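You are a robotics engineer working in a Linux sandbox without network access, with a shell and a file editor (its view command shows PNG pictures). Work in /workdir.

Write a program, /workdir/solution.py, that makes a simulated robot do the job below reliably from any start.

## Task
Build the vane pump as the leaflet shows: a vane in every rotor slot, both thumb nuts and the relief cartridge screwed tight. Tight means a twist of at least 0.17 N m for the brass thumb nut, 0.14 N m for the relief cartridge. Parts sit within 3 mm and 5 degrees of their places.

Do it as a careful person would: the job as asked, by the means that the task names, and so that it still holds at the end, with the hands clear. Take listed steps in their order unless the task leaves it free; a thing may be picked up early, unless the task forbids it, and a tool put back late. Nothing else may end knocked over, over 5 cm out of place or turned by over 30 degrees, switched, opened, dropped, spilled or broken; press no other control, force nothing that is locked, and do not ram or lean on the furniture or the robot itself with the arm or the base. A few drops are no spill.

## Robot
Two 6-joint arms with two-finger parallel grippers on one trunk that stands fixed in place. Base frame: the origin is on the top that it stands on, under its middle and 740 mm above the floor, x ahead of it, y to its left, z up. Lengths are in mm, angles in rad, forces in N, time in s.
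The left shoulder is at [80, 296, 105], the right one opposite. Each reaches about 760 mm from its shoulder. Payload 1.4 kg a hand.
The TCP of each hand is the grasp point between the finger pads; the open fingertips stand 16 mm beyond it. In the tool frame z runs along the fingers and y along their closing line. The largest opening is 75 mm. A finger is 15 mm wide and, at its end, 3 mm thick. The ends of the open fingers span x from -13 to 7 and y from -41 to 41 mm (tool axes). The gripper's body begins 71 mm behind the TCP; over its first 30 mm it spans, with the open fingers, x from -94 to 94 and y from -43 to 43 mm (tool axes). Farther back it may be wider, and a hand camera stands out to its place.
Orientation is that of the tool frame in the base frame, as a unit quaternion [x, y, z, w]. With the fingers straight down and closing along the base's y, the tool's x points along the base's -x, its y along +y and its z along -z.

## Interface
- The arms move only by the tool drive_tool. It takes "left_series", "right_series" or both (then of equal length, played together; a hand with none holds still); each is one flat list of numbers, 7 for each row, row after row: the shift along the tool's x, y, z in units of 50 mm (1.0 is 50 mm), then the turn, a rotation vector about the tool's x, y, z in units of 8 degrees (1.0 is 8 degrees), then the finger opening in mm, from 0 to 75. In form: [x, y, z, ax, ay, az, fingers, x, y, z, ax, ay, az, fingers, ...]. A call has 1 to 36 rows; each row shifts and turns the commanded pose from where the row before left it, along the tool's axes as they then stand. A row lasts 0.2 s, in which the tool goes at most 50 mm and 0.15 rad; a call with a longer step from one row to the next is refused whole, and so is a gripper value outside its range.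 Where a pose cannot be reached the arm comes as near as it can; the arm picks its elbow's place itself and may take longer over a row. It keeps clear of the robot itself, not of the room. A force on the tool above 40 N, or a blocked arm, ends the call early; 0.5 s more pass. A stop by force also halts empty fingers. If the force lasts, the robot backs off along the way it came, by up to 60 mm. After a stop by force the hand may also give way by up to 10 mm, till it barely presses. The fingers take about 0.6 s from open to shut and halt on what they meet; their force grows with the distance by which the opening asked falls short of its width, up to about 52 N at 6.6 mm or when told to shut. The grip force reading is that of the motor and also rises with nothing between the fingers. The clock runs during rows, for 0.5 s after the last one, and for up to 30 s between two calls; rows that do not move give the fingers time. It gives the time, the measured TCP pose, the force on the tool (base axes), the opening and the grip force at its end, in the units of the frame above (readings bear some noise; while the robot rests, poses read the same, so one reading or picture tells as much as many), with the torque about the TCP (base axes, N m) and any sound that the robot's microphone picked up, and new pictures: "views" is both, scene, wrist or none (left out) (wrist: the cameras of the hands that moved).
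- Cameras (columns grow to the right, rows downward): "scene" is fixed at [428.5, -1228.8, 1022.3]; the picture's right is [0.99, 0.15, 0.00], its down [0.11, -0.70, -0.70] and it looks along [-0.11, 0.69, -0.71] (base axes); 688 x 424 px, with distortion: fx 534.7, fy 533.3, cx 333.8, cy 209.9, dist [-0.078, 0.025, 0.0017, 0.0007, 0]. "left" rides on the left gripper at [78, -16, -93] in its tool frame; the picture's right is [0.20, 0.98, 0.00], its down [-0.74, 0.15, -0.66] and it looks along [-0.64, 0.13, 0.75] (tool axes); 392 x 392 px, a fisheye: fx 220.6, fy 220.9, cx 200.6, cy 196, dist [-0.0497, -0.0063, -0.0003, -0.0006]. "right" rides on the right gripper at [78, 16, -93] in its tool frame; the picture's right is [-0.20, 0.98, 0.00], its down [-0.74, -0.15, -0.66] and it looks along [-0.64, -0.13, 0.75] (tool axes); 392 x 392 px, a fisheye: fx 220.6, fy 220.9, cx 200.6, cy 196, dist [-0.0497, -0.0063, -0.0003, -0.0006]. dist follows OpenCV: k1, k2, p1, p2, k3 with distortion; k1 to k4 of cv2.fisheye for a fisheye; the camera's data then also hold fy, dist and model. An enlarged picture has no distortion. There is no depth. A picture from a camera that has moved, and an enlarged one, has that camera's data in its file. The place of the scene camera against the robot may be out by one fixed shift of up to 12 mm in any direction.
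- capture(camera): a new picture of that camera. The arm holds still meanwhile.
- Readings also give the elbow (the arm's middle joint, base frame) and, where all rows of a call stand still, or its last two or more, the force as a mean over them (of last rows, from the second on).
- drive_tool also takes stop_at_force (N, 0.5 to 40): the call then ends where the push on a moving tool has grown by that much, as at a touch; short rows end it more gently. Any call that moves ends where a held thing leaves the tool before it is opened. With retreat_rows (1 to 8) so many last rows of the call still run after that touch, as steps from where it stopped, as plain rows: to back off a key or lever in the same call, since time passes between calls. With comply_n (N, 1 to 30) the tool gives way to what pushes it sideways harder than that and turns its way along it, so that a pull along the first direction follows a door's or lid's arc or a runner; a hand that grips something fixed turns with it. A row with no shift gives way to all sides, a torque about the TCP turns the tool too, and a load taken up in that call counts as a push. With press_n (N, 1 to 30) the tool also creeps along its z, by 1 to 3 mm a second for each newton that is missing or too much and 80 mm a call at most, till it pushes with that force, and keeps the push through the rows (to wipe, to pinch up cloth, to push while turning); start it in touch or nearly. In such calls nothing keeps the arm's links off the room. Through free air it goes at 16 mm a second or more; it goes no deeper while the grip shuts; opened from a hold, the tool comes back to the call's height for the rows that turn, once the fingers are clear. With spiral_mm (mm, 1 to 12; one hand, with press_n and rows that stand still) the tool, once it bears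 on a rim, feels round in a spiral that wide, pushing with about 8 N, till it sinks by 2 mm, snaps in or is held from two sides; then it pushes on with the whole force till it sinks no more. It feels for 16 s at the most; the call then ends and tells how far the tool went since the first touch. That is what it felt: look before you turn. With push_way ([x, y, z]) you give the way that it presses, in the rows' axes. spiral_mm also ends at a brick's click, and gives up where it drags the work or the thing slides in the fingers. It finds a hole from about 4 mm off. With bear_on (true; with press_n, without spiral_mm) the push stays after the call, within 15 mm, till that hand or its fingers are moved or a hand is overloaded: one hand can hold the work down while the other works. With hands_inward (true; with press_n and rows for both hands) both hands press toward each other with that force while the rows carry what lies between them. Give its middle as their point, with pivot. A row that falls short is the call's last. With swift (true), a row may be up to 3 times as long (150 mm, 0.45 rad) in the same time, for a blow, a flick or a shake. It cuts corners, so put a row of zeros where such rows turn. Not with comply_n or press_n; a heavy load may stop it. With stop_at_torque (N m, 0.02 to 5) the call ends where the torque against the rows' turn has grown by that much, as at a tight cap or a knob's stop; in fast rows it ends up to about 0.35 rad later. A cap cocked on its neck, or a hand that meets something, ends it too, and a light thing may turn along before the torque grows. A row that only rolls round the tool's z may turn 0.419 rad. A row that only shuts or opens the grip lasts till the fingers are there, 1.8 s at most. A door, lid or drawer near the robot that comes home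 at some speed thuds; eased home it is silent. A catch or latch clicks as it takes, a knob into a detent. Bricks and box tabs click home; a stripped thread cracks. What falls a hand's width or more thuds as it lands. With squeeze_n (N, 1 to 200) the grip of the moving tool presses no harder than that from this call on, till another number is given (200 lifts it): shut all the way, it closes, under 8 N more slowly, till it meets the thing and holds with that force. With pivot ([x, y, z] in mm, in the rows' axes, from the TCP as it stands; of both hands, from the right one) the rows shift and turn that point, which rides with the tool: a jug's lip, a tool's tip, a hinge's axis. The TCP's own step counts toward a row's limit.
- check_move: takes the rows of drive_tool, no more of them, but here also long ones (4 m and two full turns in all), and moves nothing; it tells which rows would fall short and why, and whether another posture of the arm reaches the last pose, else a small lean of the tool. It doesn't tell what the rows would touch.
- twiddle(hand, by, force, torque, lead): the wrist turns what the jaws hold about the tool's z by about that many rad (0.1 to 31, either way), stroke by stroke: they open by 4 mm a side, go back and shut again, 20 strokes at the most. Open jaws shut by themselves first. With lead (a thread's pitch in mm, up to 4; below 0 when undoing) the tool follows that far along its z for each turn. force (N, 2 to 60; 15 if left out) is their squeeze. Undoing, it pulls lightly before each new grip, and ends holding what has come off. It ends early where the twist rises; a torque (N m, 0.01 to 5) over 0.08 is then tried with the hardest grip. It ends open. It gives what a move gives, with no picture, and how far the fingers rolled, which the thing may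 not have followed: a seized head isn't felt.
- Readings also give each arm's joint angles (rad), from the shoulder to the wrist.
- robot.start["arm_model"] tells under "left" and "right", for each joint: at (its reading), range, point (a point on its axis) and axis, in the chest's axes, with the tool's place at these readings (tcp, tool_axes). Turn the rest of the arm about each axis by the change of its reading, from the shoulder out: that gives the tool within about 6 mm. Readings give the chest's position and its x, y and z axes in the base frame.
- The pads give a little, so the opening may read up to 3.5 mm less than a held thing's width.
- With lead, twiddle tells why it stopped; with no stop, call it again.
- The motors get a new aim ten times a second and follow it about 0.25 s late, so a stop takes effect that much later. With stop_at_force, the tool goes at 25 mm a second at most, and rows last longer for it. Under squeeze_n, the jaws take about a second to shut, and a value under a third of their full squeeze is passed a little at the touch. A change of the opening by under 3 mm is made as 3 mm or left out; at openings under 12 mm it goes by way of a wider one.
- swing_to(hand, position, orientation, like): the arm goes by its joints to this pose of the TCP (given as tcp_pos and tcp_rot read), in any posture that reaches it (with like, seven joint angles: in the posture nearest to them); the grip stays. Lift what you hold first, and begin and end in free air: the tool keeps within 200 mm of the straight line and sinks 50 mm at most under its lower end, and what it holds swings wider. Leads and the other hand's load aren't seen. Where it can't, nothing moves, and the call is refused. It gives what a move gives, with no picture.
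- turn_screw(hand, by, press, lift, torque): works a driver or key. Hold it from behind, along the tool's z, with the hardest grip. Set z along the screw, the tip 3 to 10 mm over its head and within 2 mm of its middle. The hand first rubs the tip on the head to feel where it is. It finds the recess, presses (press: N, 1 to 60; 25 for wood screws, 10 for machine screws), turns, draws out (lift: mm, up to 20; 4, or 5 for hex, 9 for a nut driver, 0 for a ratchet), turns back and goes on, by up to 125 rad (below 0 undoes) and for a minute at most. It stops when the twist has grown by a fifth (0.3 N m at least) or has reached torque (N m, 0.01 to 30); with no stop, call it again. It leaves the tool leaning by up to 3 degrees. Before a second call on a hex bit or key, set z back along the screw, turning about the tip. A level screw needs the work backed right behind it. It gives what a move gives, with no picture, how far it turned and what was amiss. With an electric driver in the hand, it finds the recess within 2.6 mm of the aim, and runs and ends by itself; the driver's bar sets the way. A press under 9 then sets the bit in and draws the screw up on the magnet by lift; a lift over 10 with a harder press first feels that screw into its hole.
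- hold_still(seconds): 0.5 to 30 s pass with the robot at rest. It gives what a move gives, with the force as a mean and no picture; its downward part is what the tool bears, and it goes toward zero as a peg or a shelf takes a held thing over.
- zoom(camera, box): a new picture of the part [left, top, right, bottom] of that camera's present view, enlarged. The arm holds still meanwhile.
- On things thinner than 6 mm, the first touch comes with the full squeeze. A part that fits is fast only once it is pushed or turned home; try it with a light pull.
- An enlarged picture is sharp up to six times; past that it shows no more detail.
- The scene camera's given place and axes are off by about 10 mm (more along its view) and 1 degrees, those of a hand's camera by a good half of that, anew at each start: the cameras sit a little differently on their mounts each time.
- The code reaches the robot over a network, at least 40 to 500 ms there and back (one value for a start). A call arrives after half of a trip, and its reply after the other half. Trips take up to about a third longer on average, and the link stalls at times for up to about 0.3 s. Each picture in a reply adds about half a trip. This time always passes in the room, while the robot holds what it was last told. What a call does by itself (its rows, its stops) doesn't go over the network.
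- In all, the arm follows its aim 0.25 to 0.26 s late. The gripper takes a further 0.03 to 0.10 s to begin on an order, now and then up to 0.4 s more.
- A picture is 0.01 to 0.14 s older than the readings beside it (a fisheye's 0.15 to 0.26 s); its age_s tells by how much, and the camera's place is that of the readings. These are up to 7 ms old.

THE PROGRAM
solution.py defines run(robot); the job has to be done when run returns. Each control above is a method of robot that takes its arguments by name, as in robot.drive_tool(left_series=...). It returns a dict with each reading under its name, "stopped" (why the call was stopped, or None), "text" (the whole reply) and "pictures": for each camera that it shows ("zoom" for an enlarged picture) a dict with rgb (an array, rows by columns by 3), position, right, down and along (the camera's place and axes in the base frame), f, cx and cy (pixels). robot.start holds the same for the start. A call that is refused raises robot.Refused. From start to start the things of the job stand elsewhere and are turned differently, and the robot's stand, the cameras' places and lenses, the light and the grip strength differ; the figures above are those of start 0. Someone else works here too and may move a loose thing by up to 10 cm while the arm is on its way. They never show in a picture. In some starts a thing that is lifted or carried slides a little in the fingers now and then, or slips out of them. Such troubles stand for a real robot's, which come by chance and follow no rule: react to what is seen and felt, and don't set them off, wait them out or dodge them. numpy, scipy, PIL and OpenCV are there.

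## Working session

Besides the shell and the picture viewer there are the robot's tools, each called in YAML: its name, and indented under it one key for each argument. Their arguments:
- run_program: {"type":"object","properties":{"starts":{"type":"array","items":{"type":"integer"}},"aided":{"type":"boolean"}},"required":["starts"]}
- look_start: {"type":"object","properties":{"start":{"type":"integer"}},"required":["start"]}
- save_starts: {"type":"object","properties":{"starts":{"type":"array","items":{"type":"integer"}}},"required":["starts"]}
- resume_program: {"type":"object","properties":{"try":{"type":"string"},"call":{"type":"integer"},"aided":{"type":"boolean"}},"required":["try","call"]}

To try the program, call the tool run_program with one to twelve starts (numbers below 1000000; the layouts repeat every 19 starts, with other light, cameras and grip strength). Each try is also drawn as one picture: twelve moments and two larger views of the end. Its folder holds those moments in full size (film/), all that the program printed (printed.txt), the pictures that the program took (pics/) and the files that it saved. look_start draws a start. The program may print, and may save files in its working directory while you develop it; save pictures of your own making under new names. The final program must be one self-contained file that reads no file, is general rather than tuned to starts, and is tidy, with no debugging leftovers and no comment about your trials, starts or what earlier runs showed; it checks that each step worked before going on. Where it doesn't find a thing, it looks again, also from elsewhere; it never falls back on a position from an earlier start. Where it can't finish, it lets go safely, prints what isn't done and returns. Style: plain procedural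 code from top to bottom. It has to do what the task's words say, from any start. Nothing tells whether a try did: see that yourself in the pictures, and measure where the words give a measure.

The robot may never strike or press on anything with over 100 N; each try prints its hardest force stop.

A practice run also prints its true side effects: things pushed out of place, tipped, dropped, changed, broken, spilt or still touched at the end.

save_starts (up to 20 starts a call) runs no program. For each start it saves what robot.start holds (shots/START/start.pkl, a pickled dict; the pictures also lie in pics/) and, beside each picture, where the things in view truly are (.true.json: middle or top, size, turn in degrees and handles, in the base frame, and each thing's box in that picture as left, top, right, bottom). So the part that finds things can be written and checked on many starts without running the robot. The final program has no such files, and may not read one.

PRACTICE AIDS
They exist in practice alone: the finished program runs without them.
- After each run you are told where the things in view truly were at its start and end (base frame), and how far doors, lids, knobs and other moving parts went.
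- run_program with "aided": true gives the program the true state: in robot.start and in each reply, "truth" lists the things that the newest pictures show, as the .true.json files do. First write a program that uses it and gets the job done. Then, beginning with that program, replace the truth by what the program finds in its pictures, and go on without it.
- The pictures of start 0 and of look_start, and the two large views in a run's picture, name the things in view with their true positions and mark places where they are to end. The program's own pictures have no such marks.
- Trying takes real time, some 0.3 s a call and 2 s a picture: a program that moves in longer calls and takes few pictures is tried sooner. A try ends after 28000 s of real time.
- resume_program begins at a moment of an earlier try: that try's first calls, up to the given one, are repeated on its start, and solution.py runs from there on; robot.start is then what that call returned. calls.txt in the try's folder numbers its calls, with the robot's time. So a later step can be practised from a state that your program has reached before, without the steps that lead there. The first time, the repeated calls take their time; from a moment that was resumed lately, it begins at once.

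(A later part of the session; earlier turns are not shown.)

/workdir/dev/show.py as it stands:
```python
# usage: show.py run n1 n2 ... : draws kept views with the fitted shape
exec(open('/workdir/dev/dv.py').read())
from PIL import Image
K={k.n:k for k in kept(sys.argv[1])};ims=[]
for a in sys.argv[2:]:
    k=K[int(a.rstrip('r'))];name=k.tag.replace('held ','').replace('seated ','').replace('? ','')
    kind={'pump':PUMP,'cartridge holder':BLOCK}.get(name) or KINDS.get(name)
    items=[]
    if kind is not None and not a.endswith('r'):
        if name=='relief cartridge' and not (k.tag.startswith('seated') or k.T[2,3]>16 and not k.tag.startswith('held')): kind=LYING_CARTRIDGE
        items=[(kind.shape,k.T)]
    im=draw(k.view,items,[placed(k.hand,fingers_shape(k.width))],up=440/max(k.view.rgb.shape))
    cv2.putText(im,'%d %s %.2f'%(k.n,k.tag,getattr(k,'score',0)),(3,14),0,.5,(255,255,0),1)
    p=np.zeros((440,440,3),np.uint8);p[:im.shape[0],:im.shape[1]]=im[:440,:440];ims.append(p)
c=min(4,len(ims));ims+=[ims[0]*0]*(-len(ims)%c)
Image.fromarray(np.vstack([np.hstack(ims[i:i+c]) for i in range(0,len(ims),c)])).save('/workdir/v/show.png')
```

```bash
cd /workdir; cat src/i_job.py src/j_screw.py src/k_run.py
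```

```text
# ---------------------------------------------------------------- fetching parts

PRESS = 40.  # the soft arm presses with a few newtons when it is sent so far below what it touches


def loose(kind):
    return [thing for thing in things_of(kind) if not thing.fitted]


def make_way(arm):
    """Parks the other arm, and lets this one learn its errors if it hasn't yet."""
    park(other_arm(arm))
    if arm.doubt > 10:
        calibrate_arm(arm)


def look_for(kind):
    """The loose things of this kind.

    While none is known, it looks where one was lost, then all round, and then closely round that place and the trunk.
    """
    lost = [world.last_seen[kind.name]] if kind.name in world.last_seen else []
    nooks = [np.r_[spot, 0] for x, y, _ in lost for spot in circle(110, 6, x, y)]
    nooks += [np.array([x, y, 0.]) for x, y in ((20, 130), (140, 0), (20, -130))]
    looks = [*product(arms_by_nearness(lost[0]) if lost else (), lost), (world.main, None), (world.helper, None)]
    for arm, spot in looks + [(arms_by_nearness(spot)[0], spot) for spot in nooks]:
        if loose(kind):
            break
        make_way(arm)
        if spot is None:
            survey(arm, [kind])
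        elif go_to_view(arm, spot, 330):
            spot_things(arm)
    if not loose(kind):
        raise Trouble('the %s is nowhere to be seen' % kind.name)
    return loose(kind)


def approach(arm, thing):
    """Makes sure where the thing and its neighbours are before the hand comes near. Tells whether it could."""
    if thing.seen_by is arm and thing.doubt < 4:
        return True
    make_way(arm)
    if not go_to_view(arm, thing.T[:3, 3], 230):
        return False
    if not sight_thing(arm, thing, 25 + thing.doubt, 0.2):
        if norm((hand_pose(arm) @ arm.mount - thing.T)[:3, 3]) > 370:
            return False
        lose(thing)
        raise Trouble('the %s is not where it was' % thing.kind.name)
    for other in world.things[2:]:
        if other.doubt > 4 and other.holder is None and norm((other.T - thing.T)[:2, 3]) < 90 + other.kind.radius:
            sight_thing(arm, other, 15 + other.doubt, 0.2)
    return True


def onward_grasps(thing, holder, seats):
    """The grasps by which the main arm can bring the thing onto one of the holder's seats."""
    seats, grasps = [holder.T @ S for S in seats], grasps_of(thing.kind, thing.kind.tilts)
    return [put for grasp in grasps for put in islice(puts(world.main, thing, seats, thing.kind.entry + 12, [grasp]), 1)]


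def plan_relay(mover, thing, onward, makeshift):
    """How the mover is to take the thing and set it down, so that the main arm can use one of the grasps onward."""
    grasps = list(islice(takes(mover, thing, thing.T, grasps_of(thing.kind, TILTS, makeshift)), 8))
    plans = []
    for seats in free_seats(world.main, thing) if grasps else ():
        for put in islice(puts(mover, thing, seats, 30, grasps, 8), 24):
            for take in islice(takes(world.main, thing, put.seat, onward), 1):
                plans.append(Record(price=put.price + take.price + 0.6 * (mover is world.helper), mover=mover, put=put))
        if len(plans) > 20:
            break
    return min(plans, key=lambda plan: plan.price, default=None)


def fingertips_on(arm, thing, lean, roll):
    """The tool's pose for the shut fingertips to touch the middle of the thing's top."""
    top = thing.T[:3, 3] + corners_of(thing.kind.shape)[:, 2].max() * UP
    return shift(*top) @ rot_z(bearing_of(arm, top)) @ rot_y(-lean) @ rot_z(roll) @ DOWN @ shift(0, 0, -16)


def drag(arm, thing):
    """Draws a thing that is too far to grip toward the arm, by pressing on its top. Tells whether it could try."""
    room = room_for(arm, 0, [thing], 0)
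    pull = shift(*(-90 * unit((thing.T[:3, 3] - arm.base) * [1, 1, 0])))
    for lean, roll in product(np.arange(0.5, 1.25, 0.05), (0, 1.2, -1.2, 1.57, -1.57)):
        T = fingertips_on(arm, thing, lean, roll)
        postures = [joints_for(arm, U @ T) for U in (shift(0, 0, 45), np.eye(4), pull)]
        if all(slack(arm, q) > 0.15 and gaps(arm, q, room).min() > 4 for q in postures):
            break
    else:
        return False
    note('drag', lean, roll, postures[1])
    make_way(arm)
    anchor(arm)
    travel(arm, postures[0], 0)
    sight_or_lose(arm, thing, 8 + thing.doubt)
    T = fingertips_on(arm, thing, lean, roll)
    line(arm, shift(0, 0, 8) @ T, 8)
    line(arm, shift(0, 0, -PRESS) @ T, 4, start=shift(0, 0, 8) @ T)
    note('pressed', twist(inv(T) @ hand_pose(arm)), world.reply[arm.name + '_contact_force'])
    line(arm, pull @ shift(0, 0, -PRESS) @ T, 5, start=shift(0, 0, -PRESS) @ T)
    note('dragged', twist(inv(pull @ T) @ hand_pose(arm)), world.reply[arm.name + '_contact_force'])
    line(arm, pull @ shift(0, 0, 45) @ T, 8, start=pull @ shift(0, 0, -PRESS) @ T)
    thing.T, thing.doubt = blend(thing.T, pull @ thing.T, 0.6), 25.
    return True


def relay(thing, onward):
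    """Has one of the arms move the thing to where the main arm can take it by one of the grasps onward."""
    for makeshift in (False, True):
        for arm in world.arms:
            park(arm)
        plans = [plan_relay(mover, thing, onward, makeshift) for mover in world.arms]
        for mover in [plan.mover for plan in sorted(filter(None, plans), key=lambda plan: plan.price)]:
            approach(mover, thing.holder or thing)
            plan = plan_relay(mover, thing, onward, makeshift)
            if plan:
                note('relay', thing.kind.name, mover.name, 'tilt', 180 - tilt_of(plan.put.G) / DEG, plan.put.width, joints_for(mover, thing.T @ plan.put.G), plan.put.seat[:3, 3])
                pick(mover, thing, plan.put)
                set_down(mover, plan.put.seat)
                return make_way(world.main)
    nearest = arms_by_nearness(thing.T[:3, 3])[0]
    if norm(thing.T[:3, 3] - nearest.base) > 560 and thing.holder is None and drag(nearest, thing):
        return
    if thing.seen_by is world.helper or not approach(world.helper, thing.holder or thing):
        raise Trouble('no arm can fetch the ' + thing.kind.name)


def fetch(thing, holder, seats):
    """Gets the thing into the main hand, by a grasp that serves for one of the holder's seats."""
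    arm = world.main
    make_way(arm)
    onward = onward_grasps(thing, holder, seats)
    if not onward:
        raise Trouble('the hand cannot get at the place for the ' + thing.kind.name)
    for _ in range(4):
        if thing.seen_by is not world.helper or any(takes(arm, thing, thing.T, onward)):
            approach(arm, thing.holder or thing)
        for take in takes(arm, thing, thing.T, onward):
            note('plan', thing.kind.name, 'tilt', 180 - tilt_of(take.G) / DEG, joints_for(arm, thing.T @ take.G), joints_for(arm, take.seat @ take.G))
            make_way(arm)
            return pick(arm, thing, take)
        relay(thing, onward)
    raise Trouble('the %s does not come within reach' % thing.kind.name)


def turn_over(thing, angle=-75 * DEG):
    """Takes a thing that has fallen over, and sets it down so far tipped that it settles a quarter turn further."""
    tipped = lying(thing.kind, angle, 0)
    seats = [levelled(seat, tipped.rest) for ways in islice(free_seats(world.main, thing), 6) for seat in ways]
    fetch(thing, Record(T=np.eye(4)), [seat @ tipped.turned for seat in seats])
    thing.kind, thing.in_hand = tipped, thing.in_hand @ inv(tipped.turned)
    put_back(world.main)


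def see_how_it_lies(thing):
    for arm in arms_by_nearness(thing.T[:3, 3]):
        make_way(arm)
        if go_to_view(arm, thing.T[:3, 3], 230):
            kind, found = identify(arm, thing.kind.name, thing.T[:3, 3], thing)
            if found.score < 0.22:
                lose(thing)
                raise Trouble('the %s is not where it was' % kind.name)
            thing.kind, thing.T, thing.rest, thing.doubt = kind, levelled(found.T, kind.rest), kind.rest, 5.
            return


def nearest_loose(kind):
    """The loose thing of this kind to be fitted next. If it has fallen over, it is set right first."""
    thing = min(look_for(kind), key=lambda thing: norm(thing.T[:3, 3] - world.main.base))
    for _ in range(5):
        if kind.name in world.last_seen and thing.rest is not None:
            see_how_it_lies(thing)
        if thing.kind not in UPSET:
            return thing
        turn_over(thing)
    raise Trouble('the %s does not stay the right way up' % kind.name)


# ---------------------------------------------------------------- fitting parts

def fitted(kind):
    return [thing for thing in things_of(kind) if thing.fitted]


def fitted_at(kind, S):
    return next((thing for thing in fitted(kind) if norm((thing.seat - S)[:2, 3]) < 5), None)


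def vane_height(view, seat):
    """How far a vane stands out of its slot, judged by how long it looks."""
    x, _, z = moved(inv(seat), view.T[:3, 3]) - 24 * UP
    along = np.arange(-18, 18, 0.25)
    red = colours_at(view, seat, [(a, 0, 23.7) for a in along]) @ [1, -2, 1]
    beyond = along[red < 0.6 * np.median(red[abs(along) < 3])]
    return (beyond[beyond > 0].min(initial=18) - beyond[beyond < 0].max(initial=-18) - 11) * z / max(abs(x), 0.3 * z)


def height_on_seat(thing):
    """Measures how high over its seat the thing sits. It is lost if it isn't there."""
    arm, kind = world.main, thing.kind
    seat = sight_seat(arm, thing.holder, thing.seat)
    view = look(arm, np.r_[points_of(thing, 4), points_of(thing, 4) + kind.entry * UP])
    if kind is VANE:
        found = Record(T=shift(0, 0, max(vane_height(view, seat), 0)) @ seat, score=vane_shows(view, seat, False), length=0)
    else:
        starts = [shift(0, 0, h) @ seat @ spin for h in np.arange(0, kind.entry + 2, 2.5) for spin in kind.spins]
        found = best_fit([(view, kind.shape, screens_for(arm, thing))], starts, (1.5, 0.7, 2, 0.02, 0.02, 0.03))
    note('seated ' + kind.name, arm, view, found, seat)
    if found.score < 0.28:
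        lose(thing)
        raise Trouble('the %s is not on its seat' % kind.name)
    thing.T, thing.rest = found.T, None
    return (inv(seat) @ found.T)[2, 3]


def leave_on_seat():
    """Lets the held thing go and checks that it sits on its seat. If it sits too high, it counts as loose."""
    thing = world.main.held
    let_go(world.main, 22 + thing.kind.entry / 2)
    thing.kind, thing.seat = thing.kind.upright or thing.kind, thing.seat @ thing.kind.turned
    height = height_on_seat(thing)
    if height > thing.kind.proud:
        thing.holder = None
        raise Trouble('the %s has stuck %.0f mm over its seat' % (thing.kind.name, height))
    thing.fitted = True


def fit_part(thing, holder, seats):
    """Fetches the thing and puts it on one of the holder's seats."""
    arm, kind = world.main, thing.kind
    seats = [S @ inv(kind.turned) for S in seats]
    fetch(thing, holder, seats)
    for _ in range(6):
        put = next(puts(arm, thing, [holder.T @ S for S in seats], kind.entry + 12, [present_grasp(arm)], -1), None)
        if put is None:
            raise Trouble('the %s cannot be fitted as it sits in the fingers' % kind.name)
        S = min(seats, key=lambda S: norm(holder.T @ S - put.seat))
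        carry_over(arm, put.seat, kind.entry + 12)
        if insert(arm, holder, S, kind.entry, kind.drop):
            return leave_on_seat()
        if kind is ROTOR:  # its square bore fits the shaft only at every second slot
            seats = [S @ rot_z(a) for a in (-PI / 4, PI / 4)]
    raise Trouble('the %s does not go into its place' % kind.name)


def stack(kind, height):
    """Puts a part on the pump at that height, over the studs or the shaft."""
    if not fitted(kind):
        fit_part(look_for(kind)[0], world.pump, [shift(0, 0, height) @ rot_z(a) for a in np.arange(0, 6, kind.period)])


def loose_vanes():
    """The vanes that are still to be fitted."""
    if not loose(VANE):
        holder = look_for(HOLDER)[0]
        holder.doubt = max(holder.doubt, 5)
        for arm in (world.main, world.helper):
            if not loose(VANE) and approach(arm, holder):
                count_vanes(arm, holder)
    if not loose(VANE):
        raise Trouble('no more vanes are to be seen')
    return loose(VANE)


def fit_vane(number):
    """Puts a vane into one of the rotor's empty slots, so that the others stay easy to fill."""
    if len(fitted(VANE)) >= number:
        return
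    rotor, vanes = fitted(ROTOR)[0], loose_vanes()
    vanes = [vane for vane in vanes if vane.rest is None] or vanes
    slots = [[S, S @ rot_z(PI)] for S in IN_SLOT if not fitted_at(VANE, S)]
    slots = [seats for seats in slots if vanes[0].rest is not None or norm((seats[0] - vanes[0].seat)[:2, 3]) < 5]
    make_way(world.main)
    onward = [onward_grasps(vanes[0], rotor, seats) for seats in slots]
    best = [[next(takes(world.main, vane, vane.T, grasps), None) for grasps in onward] for vane in vanes]
    prices = np.array([[take.price if take else 99 for take in row] for row in best])
    i, j = min(zip(*linear_sum_assignment(prices)), key=lambda pair: prices[pair])
    fit_part(vanes[i], rotor, slots[j])


# ---------------------------------------------------------------- screwing
# The hand stands upright over the thing and turns it in strokes; its yaw falls as it tightens.

def hand_at(thing, yaw, sink=0.):
    G = grasps_of(thing.kind, (0,))[0].G if thing.in_hand is None else inv(thing.in_hand)
    return shift(*thing.T[:3, 3] - sink * UP) @ rot_z(yaw) @ G


def joints_at(arm, thing, yaw, sink=0.):
    """The joint angles for hand_at. The hand leans a little where the wrist would meet its stop."""
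    T = hand_at(thing, yaw, sink)
    spare = slack(arm, joints_for(arm, T) * [1, 1, 1, 1, 1, 0])
    return joints_for(arm, leant(arm, T, np.clip(0.03 - 0.7 * spare, 0, 0.08)))


def stroke_yaws(arm, thing):
    """The yaws of the longest stroke for which the open hand has room."""
    room = room_for(arm, opening_for(thing.kind.width, 7), [thing], 0)
    best, run = [], []
    for yaw in np.arange(4 * PI, 0, -0.12):
        q = joints_at(arm, thing, yaw)
        run = run + [yaw] if slack(arm, q) > 0.03 and gaps(arm, q, room).min() > 2 else []
        best = max(best, run, key=len)
    if len(best) < 10:
        raise Trouble('the hand has no room to turn the ' + thing.kind.name)
    return np.array(best)


def turn_through(arm, thing, yaws, sink=0., **options):
    return follow(arm, [joints_at(arm, thing, yaw, sink) for yaw in yaws], **options)


def yaws_passed(arm, thing, yaws):
    now = yaw_of(hand_pose(arm) @ inv(hand_at(thing, 0)))
    return int(abs(wrap(yaws - now)).argmin())


def run_down(arm, thing, yaws):
    """Makes a stroke. Tells whether the thing came to bear."""
    near = (inv(thing.holder.T @ thing.seat) @ thing.T)[2, 3] < 2.8
    try:
        turn_through(arm, thing, yaws, 1.5, **{'stop_at_torque': 0.1} if near else {})
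    except Trouble as trouble:
        note('stroke stopped', trouble, world.reply[arm.name + '_ft_torque'])
        return True
    note('stroke', near, (inv(thing.holder.T @ thing.seat) @ thing.T)[2, 3], world.reply[arm.name + '_ft_torque'], world.reply[arm.name + '_contact_force'])
    return world.reply[arm.name + '_ft_torque'][2] > 0.2


def open_round(arm, thing):
    send(arm, [arm.read + arm.bias])
    set_grip(arm, opening_for(thing.kind.width, 7))
    anchor(arm)


def turn_back(arm, thing, yaws, first):
    """Turns the open hand to the yaw number first, and centres it on the thing."""
    now = yaws_passed(arm, thing, yaws)
    turn_through(arm, thing, [*yaws[first:now][::-1], *yaws[now:first], yaws[first], yaws[first]])
    sight_or_lose(arm, thing, 4)
    settle(arm, joints_at(arm, thing, yaws[first]), (0, 0, 14), (1.5, 1.3, 0.035, 0.2), 4)


def close_on(arm, thing, squeeze):
    send(arm, [arm.aim], 0, squeeze_n=squeeze)
    if abs(arm.width - thing.kind.width + 1) > 3:
        raise Trouble('the fingers did not close on the ' + thing.kind.name)


def twist_felt(arm, thing, yaw):
    return turn_through(arm, thing, [yaw] * 2)[arm.name + '_ft_torque'][2]


def tighten(arm, thing, yaw):
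    """Turns on by small steps with the hardest grip. Returns the twist that was reached, less the joint's friction."""
    friction = min(np.mean([twist_felt(arm, thing, yaw - step) for step in (0.04, 0.07, 0.1)]), 0.1)
    close_on(arm, thing, 200)
    felt, most = [], 0
    for step in np.arange(0.13, 0.9, 0.035):
        felt.append(twist_felt(arm, thing, yaw - step) - friction)
        most = max(most, sum(felt[-3:]) / 3)
        if most > 2 * thing.kind.tight:
            break
    note('tighten', friction, np.array(felt))
    return most


def screw_home(arm, thing, yaws):
    """With the open hand round the thing, runs it down and tightens it."""
    rolls = [abs(joints_at(arm, thing, yaw)[5] - 0.4) for yaw in yaws[:-8]]
    easy, bears = int(np.argmin(rolls)), False
    for _ in range(int(60 / np.ptp(yaws)) + 4):
        turn_back(arm, thing, yaws, easy if bears else 0)
        if bears:
            tight, bears = tighten(arm, thing, yaws[easy]) > 1.4 * thing.kind.tight, False
        else:
            close_on(arm, thing, 30)
            tight, bears = False, run_down(arm, thing, yaws[1:])
        open_round(arm, thing)
        if tight:
            return
    raise Trouble('the %s does not get tight' % thing.kind.name)


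def screw_tight(thing):
    """Screws a thing that stands on its thread down to its seat."""
    arm = world.main
    make_way(arm)
    thing.T = thing.holder.T @ thing.seat
    yaws = stroke_yaws(arm, thing)
    travel(arm, raised(arm, joints_at(arm, thing, yaws[0]), 35), opening_for(thing.kind.width, 7))
    height_on_seat(thing)
    line(arm, tool_pose(arm, joints_at(arm, thing, yaws[0])), 6)
    screw_home(arm, thing, yaws)
    lift(arm, 30)
    if height_on_seat(thing) > 2.5:
        raise Trouble('the %s has not gone all the way down' % thing.kind.name)


def start_nut(S):
    """Sets a nut on its stud and turns it till a pull shows that the thread has caught."""
    arm, pump = world.main, world.pump
    nut = nearest_loose(NUT)
    fetch(nut, pump, [S @ rot_z(a) for a in NUT.turns])
    for _ in range(4):
        nut.T = pump.T @ shift(0, 0, NUT.drop) @ S
        yaws = stroke_yaws(arm, nut)
        start = S @ rot_z(yaws[0] - yaw_of(pump.T))
        carry_over(arm, pump.T @ start, NUT.entry + 12)
        seat = offer(arm, pump, start, NUT.entry)
        nut.T = shift(0, 0, height_over(arm, seat)) @ seat
        turn_through(arm, nut, yaws[1:], 1.5)
        before = height_over(arm, seat)
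        dip(arm, -7)
        note('pulled', before, height_over(arm, seat))
        if height_over(arm, seat) < before + 2.5 and holds(arm):
            return leave_on_seat()
        lift(arm, 10)
    raise Trouble('the thread of the thumb nut does not catch')


def fit_nut(x):
    S = shift(x, 0, COVER_TOP)
    if not fitted_at(NUT, S):
        start_nut(S)
    screw_tight(fitted_at(NUT, S))


def fit_cartridge():
    if not fitted(CARTRIDGE):
        seats = [shift(PORT_X, 0, PORT_FOOT) @ rot_z(k * PI / 8) for k in range(16)]
        fit_part(nearest_loose(CARTRIDGE), world.pump, seats)
    screw_tight(fitted(CARTRIDGE)[0])


# ---------------------------------------------------------------- the job

def look_round():
    """Finds the pump, chooses the arm that builds it, and finds the parts."""
    if not world.things:
        find_pump_and_leaflet()
    world.main, world.helper = arms_by_nearness(world.pump.T[:3, 3])
    make_way(world.main)
    sight_leaflet(world.main)
    kinds = [kind for kind, *_ in SOUGHT]
    for arm in (world.main, world.helper):
        if any(map(missing, kinds)):
            make_way(arm)
            survey(arm, kinds)


def free_hand(arm):
    """After trouble: empties the hand without dropping anything, and draws it clear."""
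    anchor(arm)
    thing = arm.held
    if thing is None:
        if arm.grip == 0:
            set_grip(arm, arm.width + 14)
        if hand_pose(arm)[2, 3] < 140:
            lift(arm, 35)
        return
    if thing.holder is not None and holds(arm):
        seat = thing.holder.T @ thing.seat
        lower_to(arm, seat, thing.kind.entry + 12)
        if height_over(arm, seat) > thing.kind.entry + 4:
            thing.holder = None
    if thing.holder is not None and thing.holder.kind is not HOLDER:
        leave_on_seat()
    elif holds(arm):
        put_back(arm)
    else:
        lose(release(arm))
        lift(arm, 35)


def attempt(step, *arguments):
    """Does a step, and does it again after trouble. Tells whether it worked."""
    for again in range(7):
        try:
            for arm in world.arms if again else ():
                free_hand(arm)
            step(*arguments)
            return True
        except (Trouble, world.robot.Refused, ValueError) as trouble:
            note('TROUBLE', trouble)
            print('Trouble: %s.' % trouble)
    return False


def withdraw():
    for arm in world.arms:
        free_hand(arm)
    for arm in world.arms:
        park(arm)


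def lay_down():
    """The last resort: lowers what a hand still holds till it is borne, and lets it go there."""
    for arm in world.arms:
        if arm.held is not None:
            anchor(arm)
            dip_till_borne(arm, shift(0, 0, arm.held.kind.rest))
            let_go(arm, 35)


STEPS = [('getting the arms ready', ready_arms), ('finding the parts', look_round),
         ('port plate', stack, PLATE, BODY_TOP), ('rotor', stack, ROTOR, PLATE_TOP), ('cam ring', stack, RING, PLATE_TOP),
         *[('vane %d' % number, fit_vane, number) for number in range(1, 9)], ('cover', stack, COVER, RING_TOP),
         ('first thumb nut', fit_nut, -STUD_X), ('second thumb nut', fit_nut, STUD_X), ('relief cartridge', fit_cartridge)]


def run(robot):
    prepare(robot)
    to_do = list(STEPS)
    while to_do and attempt(*to_do[0][1:]):
        to_do.pop(0)
    if not attempt(withdraw):
        attempt(lay_down)
    print('Not done: %s.' % ', '.join(name for name, *_ in to_do) if to_do else 'The pump is built.')
```

```bash
cd /workdir; cat dev/tr.sh; cat dev/multi.sh; grep -n "" runs/043_start160/log.txt | awk -F'[: ]+' '{print}' | sed -n '/^4[0-9][0-9]:/p' | cut -c1-220 | head -120
```

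```text
#!/bin/bash
# tr.sh run [before] [max] : log lines before the troubles
grep -v "? \|wide\|CHECKP" runs/$1/log.txt | grep -B${2:-8} -A1 -m${3:-2} TROUBLE | cut -c1-175
#!/bin/bash
# multi.sh "run a b c d" "run a b c d" ... : one row for each
i=0; for a in "$@"; do python dev/show.py $a; cp v/show.png v/row$i.png; i=$((i+1)); done
python - $i <<'P'
import sys;from PIL import Image;import numpy as np
R=[np.array(Image.open(f'/workdir/v/row{i}.png')) for i in range(int(sys.argv[1]))];W=max(r.shape[1] for r in R)
Image.fromarray(np.vstack([np.pad(r,((0,0),(0,W-r.shape[1]),(0,0))) for r in R])).save('/workdir/v/a.png')
P
400:1170.6 lined miss 0.8 [-0.27 -0.58 10.92 -0.02  0.01 -0.  ] moved 2.7
401:1170.6 #251 held thumb nut r f1462 score 0.56 len 2674 [-0.04  0.03  0.11 -0.   -0.04 -0.  ]
402:1170.6 #252 pump r f321 score 0.48 len 3748 [ 0.87  0.79  0.26  0.84 -1.76  0.07]
403:1170.6 lined miss 0.8 [ 0.08 -0.21 10.65 -0.02  0.   -0.01] moved 0.0
404:1173.8 dipped [ 0.3  -0.38  3.44 -0.   -0.   -0.01] entry 7.599999999999994 [-4.1, -3.5, 1.8]
405:1183.2 pulled 3.567868106285573 4.477836852307121
406:1187.2 #253 pump r f350 score 0.62 len 3429 [ 0.55 -0.64 -1.79 -0.04 -0.35  0.14]
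407:1187.2 #254 seated thumb nut r f1462 score 0.51 len 2969 [-0.28 -0.24  6.04 -0.27 -0.06 -2.25]
408:1200.7 #255 pump r f342 score 0.46 len 3924 [ 0.98  0.77 -0.77  0.88 -2.06 -0.21]
409:1200.7 #256 seated thumb nut r f1462 score 0.56 len 2849 [-1.43 -0.41  4.3   0.67 -1.71 -2.27]
410:1205.3 #257 thumb nut r f1462 score 0.57 len 3093 [0.46 0.12 0.11 0.26 0.12 0.14]
411:1215.9 stroke False 4.424749223005051 [-0.05, -0.19, 0.05] [4.0, 0.8, 2.3]
412:1228.8 #258 thumb nut r f1462 score 0.59 len 3197 [-1.97  0.27 -0.02 -0.45  0.01  5.74]
413:1241.4 stroke False 4.349800809952882 [-0.03, -0.1, 0.07] [5.1, 0.5, 1.5]
414:1254.4 #259 thumb nut r f1462 score 0.57 len 3038 [ 0.22  0.12 -0.58  0.08 -0.08 -7.33]
415:1265.8 stroke False 3.7766232543941385 [-0.03, -0.26, 0.04] [3.3, 0.4, 1.0]
416:1279.0 #260 thumb nut r f1462 score 0.56 len 2993 [ 0.23 -0.09 -0.87  0.08  0.03 -8.92]
417:1290.2 stroke False 2.914449518175232 [-0.02, -0.1, 0.05] [4.0, 1.5, 2.8]
418:1303.1 #261 thumb nut r f1462 score 0.55 len 3176 [-0.32 -0.05 -0.39 -0.12  0.04  6.99]
419:1317.6 stroke True 2.5108982728917653 [0.03, -0.17, 0.07] [3.7, 1.1, 2.9]
420:1330.5 #262 thumb nut r f1462 score 0.56 len 3003 [ 1.06 -0.55 -0.84  0.06 -0.07  8.08]
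421:1345.2 stroke True 1.7040157929127986 [-0.02, -0.01, 0.08] [3.8, 1.4, 2.6]
422:1357.9 #263 thumb nut r f1462 score 0.56 len 3183 [-0.57  0.72 -0.84  0.04  0.02  5.36]
423:1374.0 stroke True 0.8496197695584584 [-0.14, 0.0, 0.07] [4.5, 1.6, 1.9]
424:1386.9 #264 thumb nut r f1462 score 0.57 len 3112 [-0.85 -0.28 -0.34 -0.15  0.13 -6.76]
425:1404.1 stroke True 0.4832188422723789 [-0.02, -0.29, 0.08] [2.1, 1.5, 1.3]
426:1417.0 #265 thumb nut r f1462 score 0.56 len 3108 [ 1.1   0.25 -1.    0.14 -0.19  7.09]
427:1429.1 stroke stopped the right arm was stopped: stopped in row 12 (right hand): the torque grew by the amount asked; the commanded pose is now the measured one [0.02, -0.08, 0.0]
428:1435.0 #266 thumb nut r f1462 score 0.57 len 3121 [-0.03 -0.88 -1.63  0.09 -0.38 -0.26]
429:1463.5 tighten 0.04 [0.08 0.11 0.15 0.16 0.21 0.19 0.19 0.23 0.24 0.25 0.25 0.31 0.3  0.28 0.31 0.31 0.32 0.36 0.4 ]
430:1469.4 #267 pump r f347 score 0.65 len 3378 [-0.08  0.73 -2.    0.28 -0.06  0.01]
431:1469.4 #268 seated thumb nut r f1462 score 0.57 len 2706 [-0.13 -0.54  0.69  0.01 -0.04 -7.4 ]
432:1469.4 CHECKPOINT s16 call 891
433:1469.4 STEP 16 fit_cartridge []
434:1474.9 #269 relief cartridge r f737 score 0.26 len 1256 [  7.02 -18.31   8.09  -5.89  -1.42   5.55]
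435:1474.9 #270 cartridge holder r f470 score 0.80 len 1151 [-6.46 -2.21  1.49  0.26  0.23 -0.19]
436:1481.5 drag 0.7500000000000002 1.57 [ 0.05  0.9   1.08  0.41 -0.06  1.51]
437:1490.0 #271 relief cartridge r f1041 score 0.07 len 2231 [ 1.25  9.26  3.95 -5.43  1.22 -7.4 ]
438:1490.0 TROUBLE the relief cartridge is not where it was
439:1490.0     sight_or_lose:1341 < drag:1944 < relay:1971 < fetch:1991 < fit_part:2081 < fit_cartridge:2281 < attempt:2331
440:1503.2 #272 wide r f206 score 0.00 len 0 [0. 0. 0. 0. 0. 0.]
441:1503.2 #273 ? relief cartridge r f712 score 0.17 len 917 [  3.96   3.54   1.85 -17.37  -6.05  31.57]
442:1503.2 #274 ? relief cartridge r f712 score 0.18 len 872 [ 16.2  -15.12  -2.63   0.15   0.15   8.69]
443:1503.2 #275 ? relief cartridge r f712 score 0.10 len 433 [ -9.93 -14.44  -0.51   0.57   0.84 122.87]
444:1503.2 #276 ? relief cartridge r f894 score 0.45 len 1080 [-18.87  -8.48   2.94 -12.88  -5.49  47.18]
445:1503.2 #277 ? relief cartridge r f894 score 0.12 len 977 [ -8.97  -8.07   2.89   1.21   0.27 -13.7 ]
446:1503.2 #278 ? relief cartridge r f894 score 0.34 len 995 [-15.75  -3.96   1.68   1.03  -0.79  74.33]
447:1510.6 #279 ? relief cartridge r f626 score 0.14 len 579 [ 27.75 -13.63   4.41  -0.36   8.57 163.01]
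448:1510.6 #280 ? relief cartridge r f626 score 0.09 len 929 [-25.49 -16.61   0.48  -1.42   0.78  14.53]
449:1510.6 #281 ? relief cartridge r f626 score 0.12 len 430 [ 21.57 -12.83   5.28   0.25  15.93 179.28]
450:1510.6 TROUBLE the relief cartridge is not where it was
451:1510.6     see_how_it_lies:2011 < nearest_loose:2021 < fit_cartridge:2281 < attempt:2331
452:1522.2 #282 wide r f206 score 0.00 len 0 [0. 0. 0. 0. 0. 0.]
453:1522.2 #283 ? relief cartridge r f747 score 0.14 len 977 [  -5.48  -13.38   -3.57    3.99  -12.27 -132.06]
454:1522.2 #284 ? relief cartridge r f747 score 0.16 len 859 [ 11.82 -12.58  -2.5   -0.35  -0.44  -6.43]
455:1522.2 #285 ? relief cartridge r f747 score 0.11 len 652 [-23.12 -24.34  -0.12   1.44  -1.04 141.36]
456:1522.2 #286 ? relief cartridge r f902 score 0.44 len 949 [ -2.35  -6.72   2.54 -12.65  -5.5   47.12]
457:1522.2 #287 ? relief cartridge r f902 score 0.18 len 789 [ 9.19 -6.24  2.01  0.91 -0.15  4.66]
458:1522.2 #288 ? relief cartridge r f902 score 0.29 len 895 [  3.92  -2.5   -0.55 -13.51 -11.01  69.03]
459:1530.5 #289 ? relief cartridge r f629 score 0.25 len 851 [ 20.23  -1.31   7.93 -21.1  -14.54  56.91]
460:1530.5 #290 ? relief cartridge r f629 score 0.07 len 913 [ 16.73 -17.41   1.7   -0.62  -0.13  19.06]
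461:1530.5 #291 ? relief cartridge r f629 score 0.18 len 673 [  16.85  -21.7     2.41   -0.86   -9.19 -165.96]
462:1535.9 #292 relief cartridge r f849 score 0.48 len 1495 [-11.06  16.57   3.73 -13.59   1.38 -10.77]
463:1541.1 relay relief cartridge right tilt 44.00000000000003 31 [-0.11  1.03  0.8   0.63  0.37  0.41] [ 347.86 -453.85   13.  ]
464:1556.6 #293 relief cartridge r f1202 score 0.61 len 2648 [ 1.04 -0.54 -1.02  4.36  0.03 -0.09]
465:1560.7 #294 relief cartridge r f1061 score 0.52 len 2702 [  4.37  -5.43   1.71 -13.79  -0.15   0.09]
466:1572.0 picked relief cartridge miss 1.4 [-0.34  0.1  -1.03  0.   -0.   -0.01] width 24.4 52.8
467:1572.0 TROUBLE the fingers did not close on the relief cartridge
468:1572.0     pick:1680 < relay:1967 < fetch:1991 < fit_part:2081 < fit_cartridge:2281 < attempt:2331
469:1583.6 #295 ? relief cartridge r f626 score 0.47 len 1031 [ 0.15  6.74  4.59 -0.07 -0.03 27.63]
470:1583.6 #296 ? relief cartridge r f626 score 0.11 len 1036 [-9.09  0.4   0.76  0.57  0.71  4.37]
471:1583.6 #297 ? relief cartridge r f626 score 0.31 len 1059 [ 3.33  8.21  3.52  0.04  3.27 23.43]
472:1588.6 #298 relief cartridge r f962 score 0.54 len 1638 [-1.05  0.63  2.47  0.04  0.1  -0.05]
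473:1596.2 drag 0.7000000000000002 1.57 [ 0.07  0.88  1.12  0.45 -0.05  1.5 ]
474:1604.8 #299 relief cartridge r f1053 score 0.56 len 2545 [-2.4   0.64 -0.6  -0.2  -0.11  0.1 ]
475:1611.0 pressed [ 2.54 -9.96 16.54  0.11 -0.    0.01] [1.1, 1.4, 4.7]
476:1615.5 dragged [  0.17 -13.19  21.58   0.12   0.    -0.  ] [8.8, 0.5, 1.3]
477:1623.8 #300 relief cartridge r f646 score 0.12 len 879 [-32.74  11.33   0.63 -22.7   -1.23  17.65]
478:1623.8 TROUBLE the relief cartridge is not where it was
479:1623.8     approach:1897 < fetch:1986 < fit_part:2081 < fit_cartridge:2281 < attempt:2331
480:1633.8 #301 wide r f206 score 0.00 len 0 [0. 0. 0. 0. 0. 0.]
481:1647.7 #302 wide l f206 score 0.00 len 0 [0. 0. 0. 0. 0. 0.]
482:1659.3 #303 wide r f206 score 0.00 len 0 [0. 0. 0. 0. 0. 0.]
483:1663.0 #304 wide r f206 score 0.00 len 0 [0. 0. 0. 0. 0. 0.]
484:1666.5 #305 wide r f206 score 0.00 len 0 [0. 0. 0. 0. 0. 0.]
485:1670.3 #306 wide r f206 score 0.00 len 0 [0. 0. 0. 0. 0. 0.]
486:1681.2 #307 wide r f206 score 0.00 len 0 [0. 0. 0. 0. 0. 0.]
487:1685.0 #308 wide r f206 score 0.00 len 0 [0. 0. 0. 0. 0. 0.]
488:1688.5 #309 wide r f206 score 0.00 len 0 [0. 0. 0. 0. 0. 0.]
489:1692.1 #310 wide r f206 score 0.00 len 0 [0. 0. 0. 0. 0. 0.]
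490:1699.9 #311 wide r f206 score 0.00 len 0 [0. 0. 0. 0. 0. 0.]
491:1704.9 #312 wide l f206 score 0.00 len 0 [0. 0. 0. 0. 0. 0.]
492:1708.5 #313 wide l f206 score 0.00 len 0 [0. 0. 0. 0. 0. 0.]
493:1712.1 #314 wide l f206 score 0.00 len 0 [0. 0. 0. 0. 0. 0.]
494:1720.0 #315 wide l f206 score 0.00 len 0 [0. 0. 0. 0. 0. 0.]
495:1723.7 #316 wide l f206 score 0.00 len 0 [0. 0. 0. 0. 0. 0.]
496:1727.2 #317 wide l f206 score 0.00 len 0 [0. 0. 0. 0. 0. 0.]
497:1730.7 #318 wide l f206 score 0.00 len 0 [0. 0. 0. 0. 0. 0.]
498:1739.0 #319 wide l f206 score 0.00 len 0 [0. 0. 0. 0. 0. 0.]
499:1747.0 #320 wide r f206 score 0.00 len 0 [0. 0. 0. 0. 0. 0.]
```

```bash
cd /workdir; grep -n "relief cartridge\|cartridge holder" runs/043_start160/log.txt | head -20 | cut -c1-200; dev/multi.sh "043_start160 269 271 276 279" "043_start160 292 293 294 295" "043_start160 298 299 300 301"; ls runs/043_start160 | head -30
```

```text
18:  90.2 #15 ? cartridge holder r f1462 score 0.33 len 490 [-26.18   0.63  -3.5    1.98  -4.52  57.81]
19:  90.2 #16 ? cartridge holder r f859 score 0.12 len 798 [-21.03   7.64  -1.56   0.13  -0.2   17.92]
20:  90.2 #17 ? cartridge holder r f1462 score 0.21 len 603 [-23.99   2.    -0.9   -1.11  -0.13  44.11]
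27: 100.5 #24 ? cartridge holder r f1462 score 0.20 len 731 [  4.98 -12.28   0.03   0.05  -0.12  45.46]
28: 100.5 #25 ? cartridge holder r f1462 score 0.20 len 721 [-27.66  18.74  -3.62   0.44  -0.58  64.1 ]
29: 100.5 #26 ? cartridge holder r f1462 score 0.74 len 631 [-11.37  12.2    0.3   -0.19  -0.57  45.05]
37: 121.3 #34 ? relief cartridge r f1462 score 0.44 len 1251 [-18.46  -6.24   4.45 -13.02  -6.12  47.6 ]
434:1474.9 #269 relief cartridge r f737 score 0.26 len 1256 [  7.02 -18.31   8.09  -5.89  -1.42   5.55]
435:1474.9 #270 cartridge holder r f470 score 0.80 len 1151 [-6.46 -2.21  1.49  0.26  0.23 -0.19]
437:1490.0 #271 relief cartridge r f1041 score 0.07 len 2231 [ 1.25  9.26  3.95 -5.43  1.22 -7.4 ]
438:1490.0 TROUBLE the relief cartridge is not where it was
441:1503.2 #273 ? relief cartridge r f712 score 0.17 len 917 [  3.96   3.54   1.85 -17.37  -6.05  31.57]
442:1503.2 #274 ? relief cartridge r f712 score 0.18 len 872 [ 16.2  -15.12  -2.63   0.15   0.15   8.69]
443:1503.2 #275 ? relief cartridge r f712 score 0.10 len 433 [ -9.93 -14.44  -0.51   0.57   0.84 122.87]
444:1503.2 #276 ? relief cartridge r f894 score 0.45 len 1080 [-18.87  -8.48   2.94 -12.88  -5.49  47.18]
445:1503.2 #277 ? relief cartridge r f894 score 0.12 len 977 [ -8.97  -8.07   2.89   1.21   0.27 -13.7 ]
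446:1503.2 #278 ? relief cartridge r f894 score 0.34 len 995 [-15.75  -3.96   1.68   1.03  -0.79  74.33]
447:1510.6 #279 ? relief cartridge r f626 score 0.14 len 579 [ 27.75 -13.63   4.41  -0.36   8.57 163.01]
448:1510.6 #280 ? relief cartridge r f626 score 0.09 len 929 [-25.49 -16.61   0.48  -1.42   0.78  14.53]
449:1510.6 #281 ? relief cartridge r f626 score 0.12 len 430 [ 21.57 -12.83   5.28   0.25  15.93 179.28]
calls.txt
ck_s0.pkl
ck_s1.pkl
ck_s10.pkl
ck_s11.pkl
ck_s12.pkl
ck_s13.pkl
ck_s14.pkl
ck_s15.pkl
ck_s16.pkl
ck_s17.pkl
ck_s2.pkl
ck_s3.pkl
ck_s4.pkl
ck_s5.pkl
ck_s6.pkl
ck_s7.pkl
ck_s8.pkl
ck_s9.pkl
data.pkl
film
film.png
keep.pkl
log.txt
pics
printed.txt
solution.py
```

View /workdir/v/a.png

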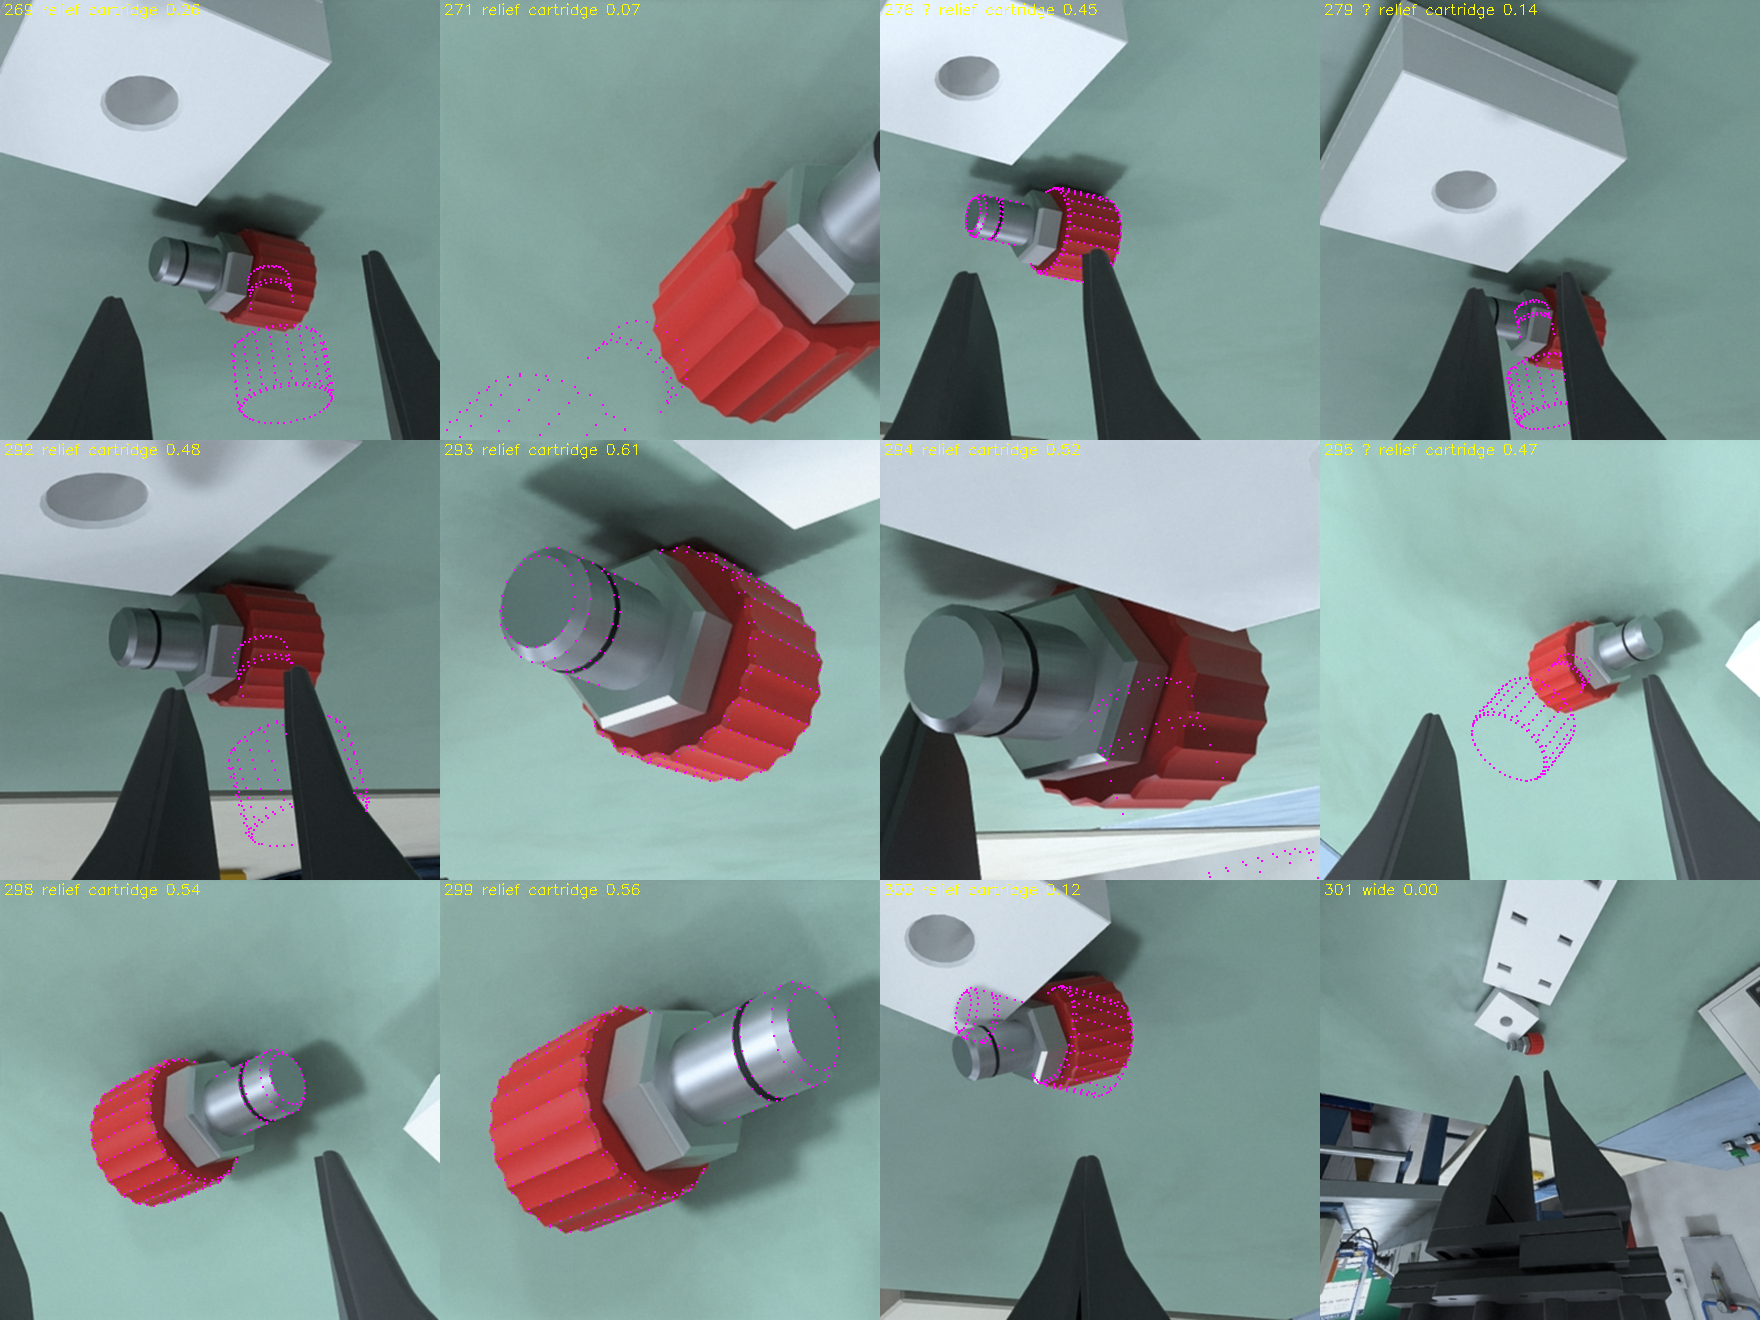

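```bash
cd /workdir; dev/tr.sh 043_start159 7 2; echo ======; dev/tr.sh 043_start155 7 2; echo =====; dev/tr.sh 043_start154 6 1
```

```text
 724.1 dipped [ 0.7  -1.09 16.38 -0.03 -0.01  0.02] entry 24.0 [-2.9, -0.6, 0.5]
 725.8 lowered [ 0.88 -1.38 12.01 -0.04 -0.02  0.02] [-1.8, -1.8, 1.1]
 730.6 #148 rotor r f1277 score 0.56 len 4091 [-1.18  0.12 -0.5   0.07  0.05 -0.17]
 730.6 #149 seated vane r f1462 score 1.00 len 0 [-0.   -0.    0.45  0.   -0.    0.  ]
 730.6 STEP 13 stack ['cover', 76.0]
 739.7 #150 cover r f463 score 0.60 len 1227 [-6.85  0.69  6.2   1.22 -0.2   3.18]
 739.7 plan cover tilt 0.0 [ 1.42  0.82  1.05  1.26  0.01 -0.88] [ 0.3   0.11  1.8   1.23 -0.   -1.07]
 747.9 TROUBLE the right arm was stopped: stopped in row 3 (right hand): the arm was blocked (arm near the robot's body); the commanded pose is now the measured one
 747.9     send:757 < send:2402 < follow:987 < sweep:997 < travel:1012 < pick:1661 < fetch:1990 < fit_part:2081 < stack:2098 < attempt:2331
--
1845.0 #229 pump r f348 score 0.60 len 3440 [ 0.54 -0.55 -1.83  0.2   0.03  0.12]
1845.0 #230 seated thumb nut r f1462 score 0.53 len 2768 [ 0.25  0.07  0.51 -0.04  0.19 -2.18]
1845.0 STEP 16 fit_cartridge []
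1851.0 relay relief cartridge right tilt 40.0 31 [-0.39  1.05  0.72  0.72  0.28  0.35] [119.6   -0.77  13.  ]
1883.7 #231 relief cartridge r f1336 score 0.55 len 2606 [-1.79  1.26  2.37  5.5   0.25 -0.2 ]
1888.5 #232 relief cartridge r f1344 score 0.55 len 3053 [ -0.55   0.17   0.59 -12.26   0.23   0.19]
1896.0 picked relief cartridge miss 0.9 [-3.2  -0.1  -1.03 -0.   -0.01 -0.  ] width 24.5 55.0
1896.0 TROUBLE the fingers did not close on the relief cartridge
1896.0     pick:1680 < relay:1967 < fetch:1991 < fit_part:2081 < fit_cartridge:2281 < attempt:2331
======
 909.3 #180 seated cover r f546 score 0.56 len 1639 [-0.35  0.17 -0.1  -0.01  0.26 -0.17]
 909.3 STEP 14 fit_nut [-40.0]
 917.4 #181 thumb nut r f931 score 0.41 len 1271 [ 1.2   2.04 -0.84 -0.07 -0.07 -0.54]
 917.4 plan thumb nut tilt 0.0 [-0.02  0.67  1.31  1.16 -0.    0.11] [0.57 0.16 1.68 1.3  0.01 0.2 ]
 923.0 #182 thumb nut r f1462 score 0.56 len 2673 [ 0.    0.91  0.82 -0.1   0.27 -0.43]
 927.1 #183 thumb nut r f1462 score 0.54 len 3244 [ 0.81 -0.12 -0.38 -0.03  0.16  0.05]
 930.8 picked thumb nut miss 0.3 [ 0.34 -0.11  0.06 -0.    0.   -0.  ] width 23.6 56.2
 936.6 TROUBLE the right arm was stopped: stopped in row 4 (right hand): the held thing left the tool; the commanded pose is now the measured one
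 936.6     send:757 < send:2402 < follow:987 < line:1030 < pick:1686 < fetch:1990 < start_nut:2253 < fit_nut:2274 < attempt:2331
--
1738.4 tighten 0.06 [0.18 0.17 0.22 0.24 0.21 0.23 0.29 0.28 0.32 0.33 0.35 0.32 0.38]
1745.3 #249 pump r f320 score 0.59 len 3303 [-0.42  0.55 -0.22 -0.    0.03  0.14]
1745.3 #250 seated thumb nut r f1462 score 0.55 len 2870 [ 0.15 -0.02  0.6  -0.05 -0.14 -8.31]
1745.3 STEP 16 fit_cartridge []
1751.2 relay relief cartridge right tilt 19.99999999999997 26 [-0.09  1.05  0.62  1.16  0.18  0.52] [ 346.17 -398.82   13.  ]
1790.5 #251 relief cartridge r f993 score 0.50 len 2423 [-2.84  0.71 -1.91  4.69  0.7   0.08]
1795.5 #252 relief cartridge r f1008 score 0.19 len 2790 [-2.57 -0.49  4.63  4.18 -0.17  0.26]
1809.6 TROUBLE the fingers did not get round the relief cartridge
1809.6     pick:1674 < relay:1967 < fetch:1991 < fit_part:2081 < fit_cartridge:2281 < attempt:2331
=====
1573.7 #255 seated thumb nut r f1462 score 0.51 len 2747 [-0.34 -0.14  0.48 -0.02 -0.12  1.04]
1573.7 STEP 16 fit_cartridge []
1580.3 #256 relief cartridge r f941 score 0.53 len 1655 [-4.42 -2.89  3.5   5.55 -0.19  0.78]
1580.3 plan relief cartridge tilt 35.00000000000003 [-1.28  0.1   2.16  0.38  0.36  0.57] [-0.51  0.36  2.16  1.23  0.8  -0.8 ]
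1586.3 #257 relief cartridge r f1404 score 0.03 len 2255 [ -9.93  -3.38   0.04 -11.76  -0.28  -8.53]
1586.3 #258 relief cartridge r f678 score 0.17 len 748 [-32.88 -13.67   8.34  -4.5    0.08  -0.39]
1586.3 TROUBLE the relief cartridge is not where it was
1586.3     sight_or_lose:1341 < pick:1664 < fetch:1990 < fit_part:2081 < fit_cartridge:2281 < attempt:2331
```

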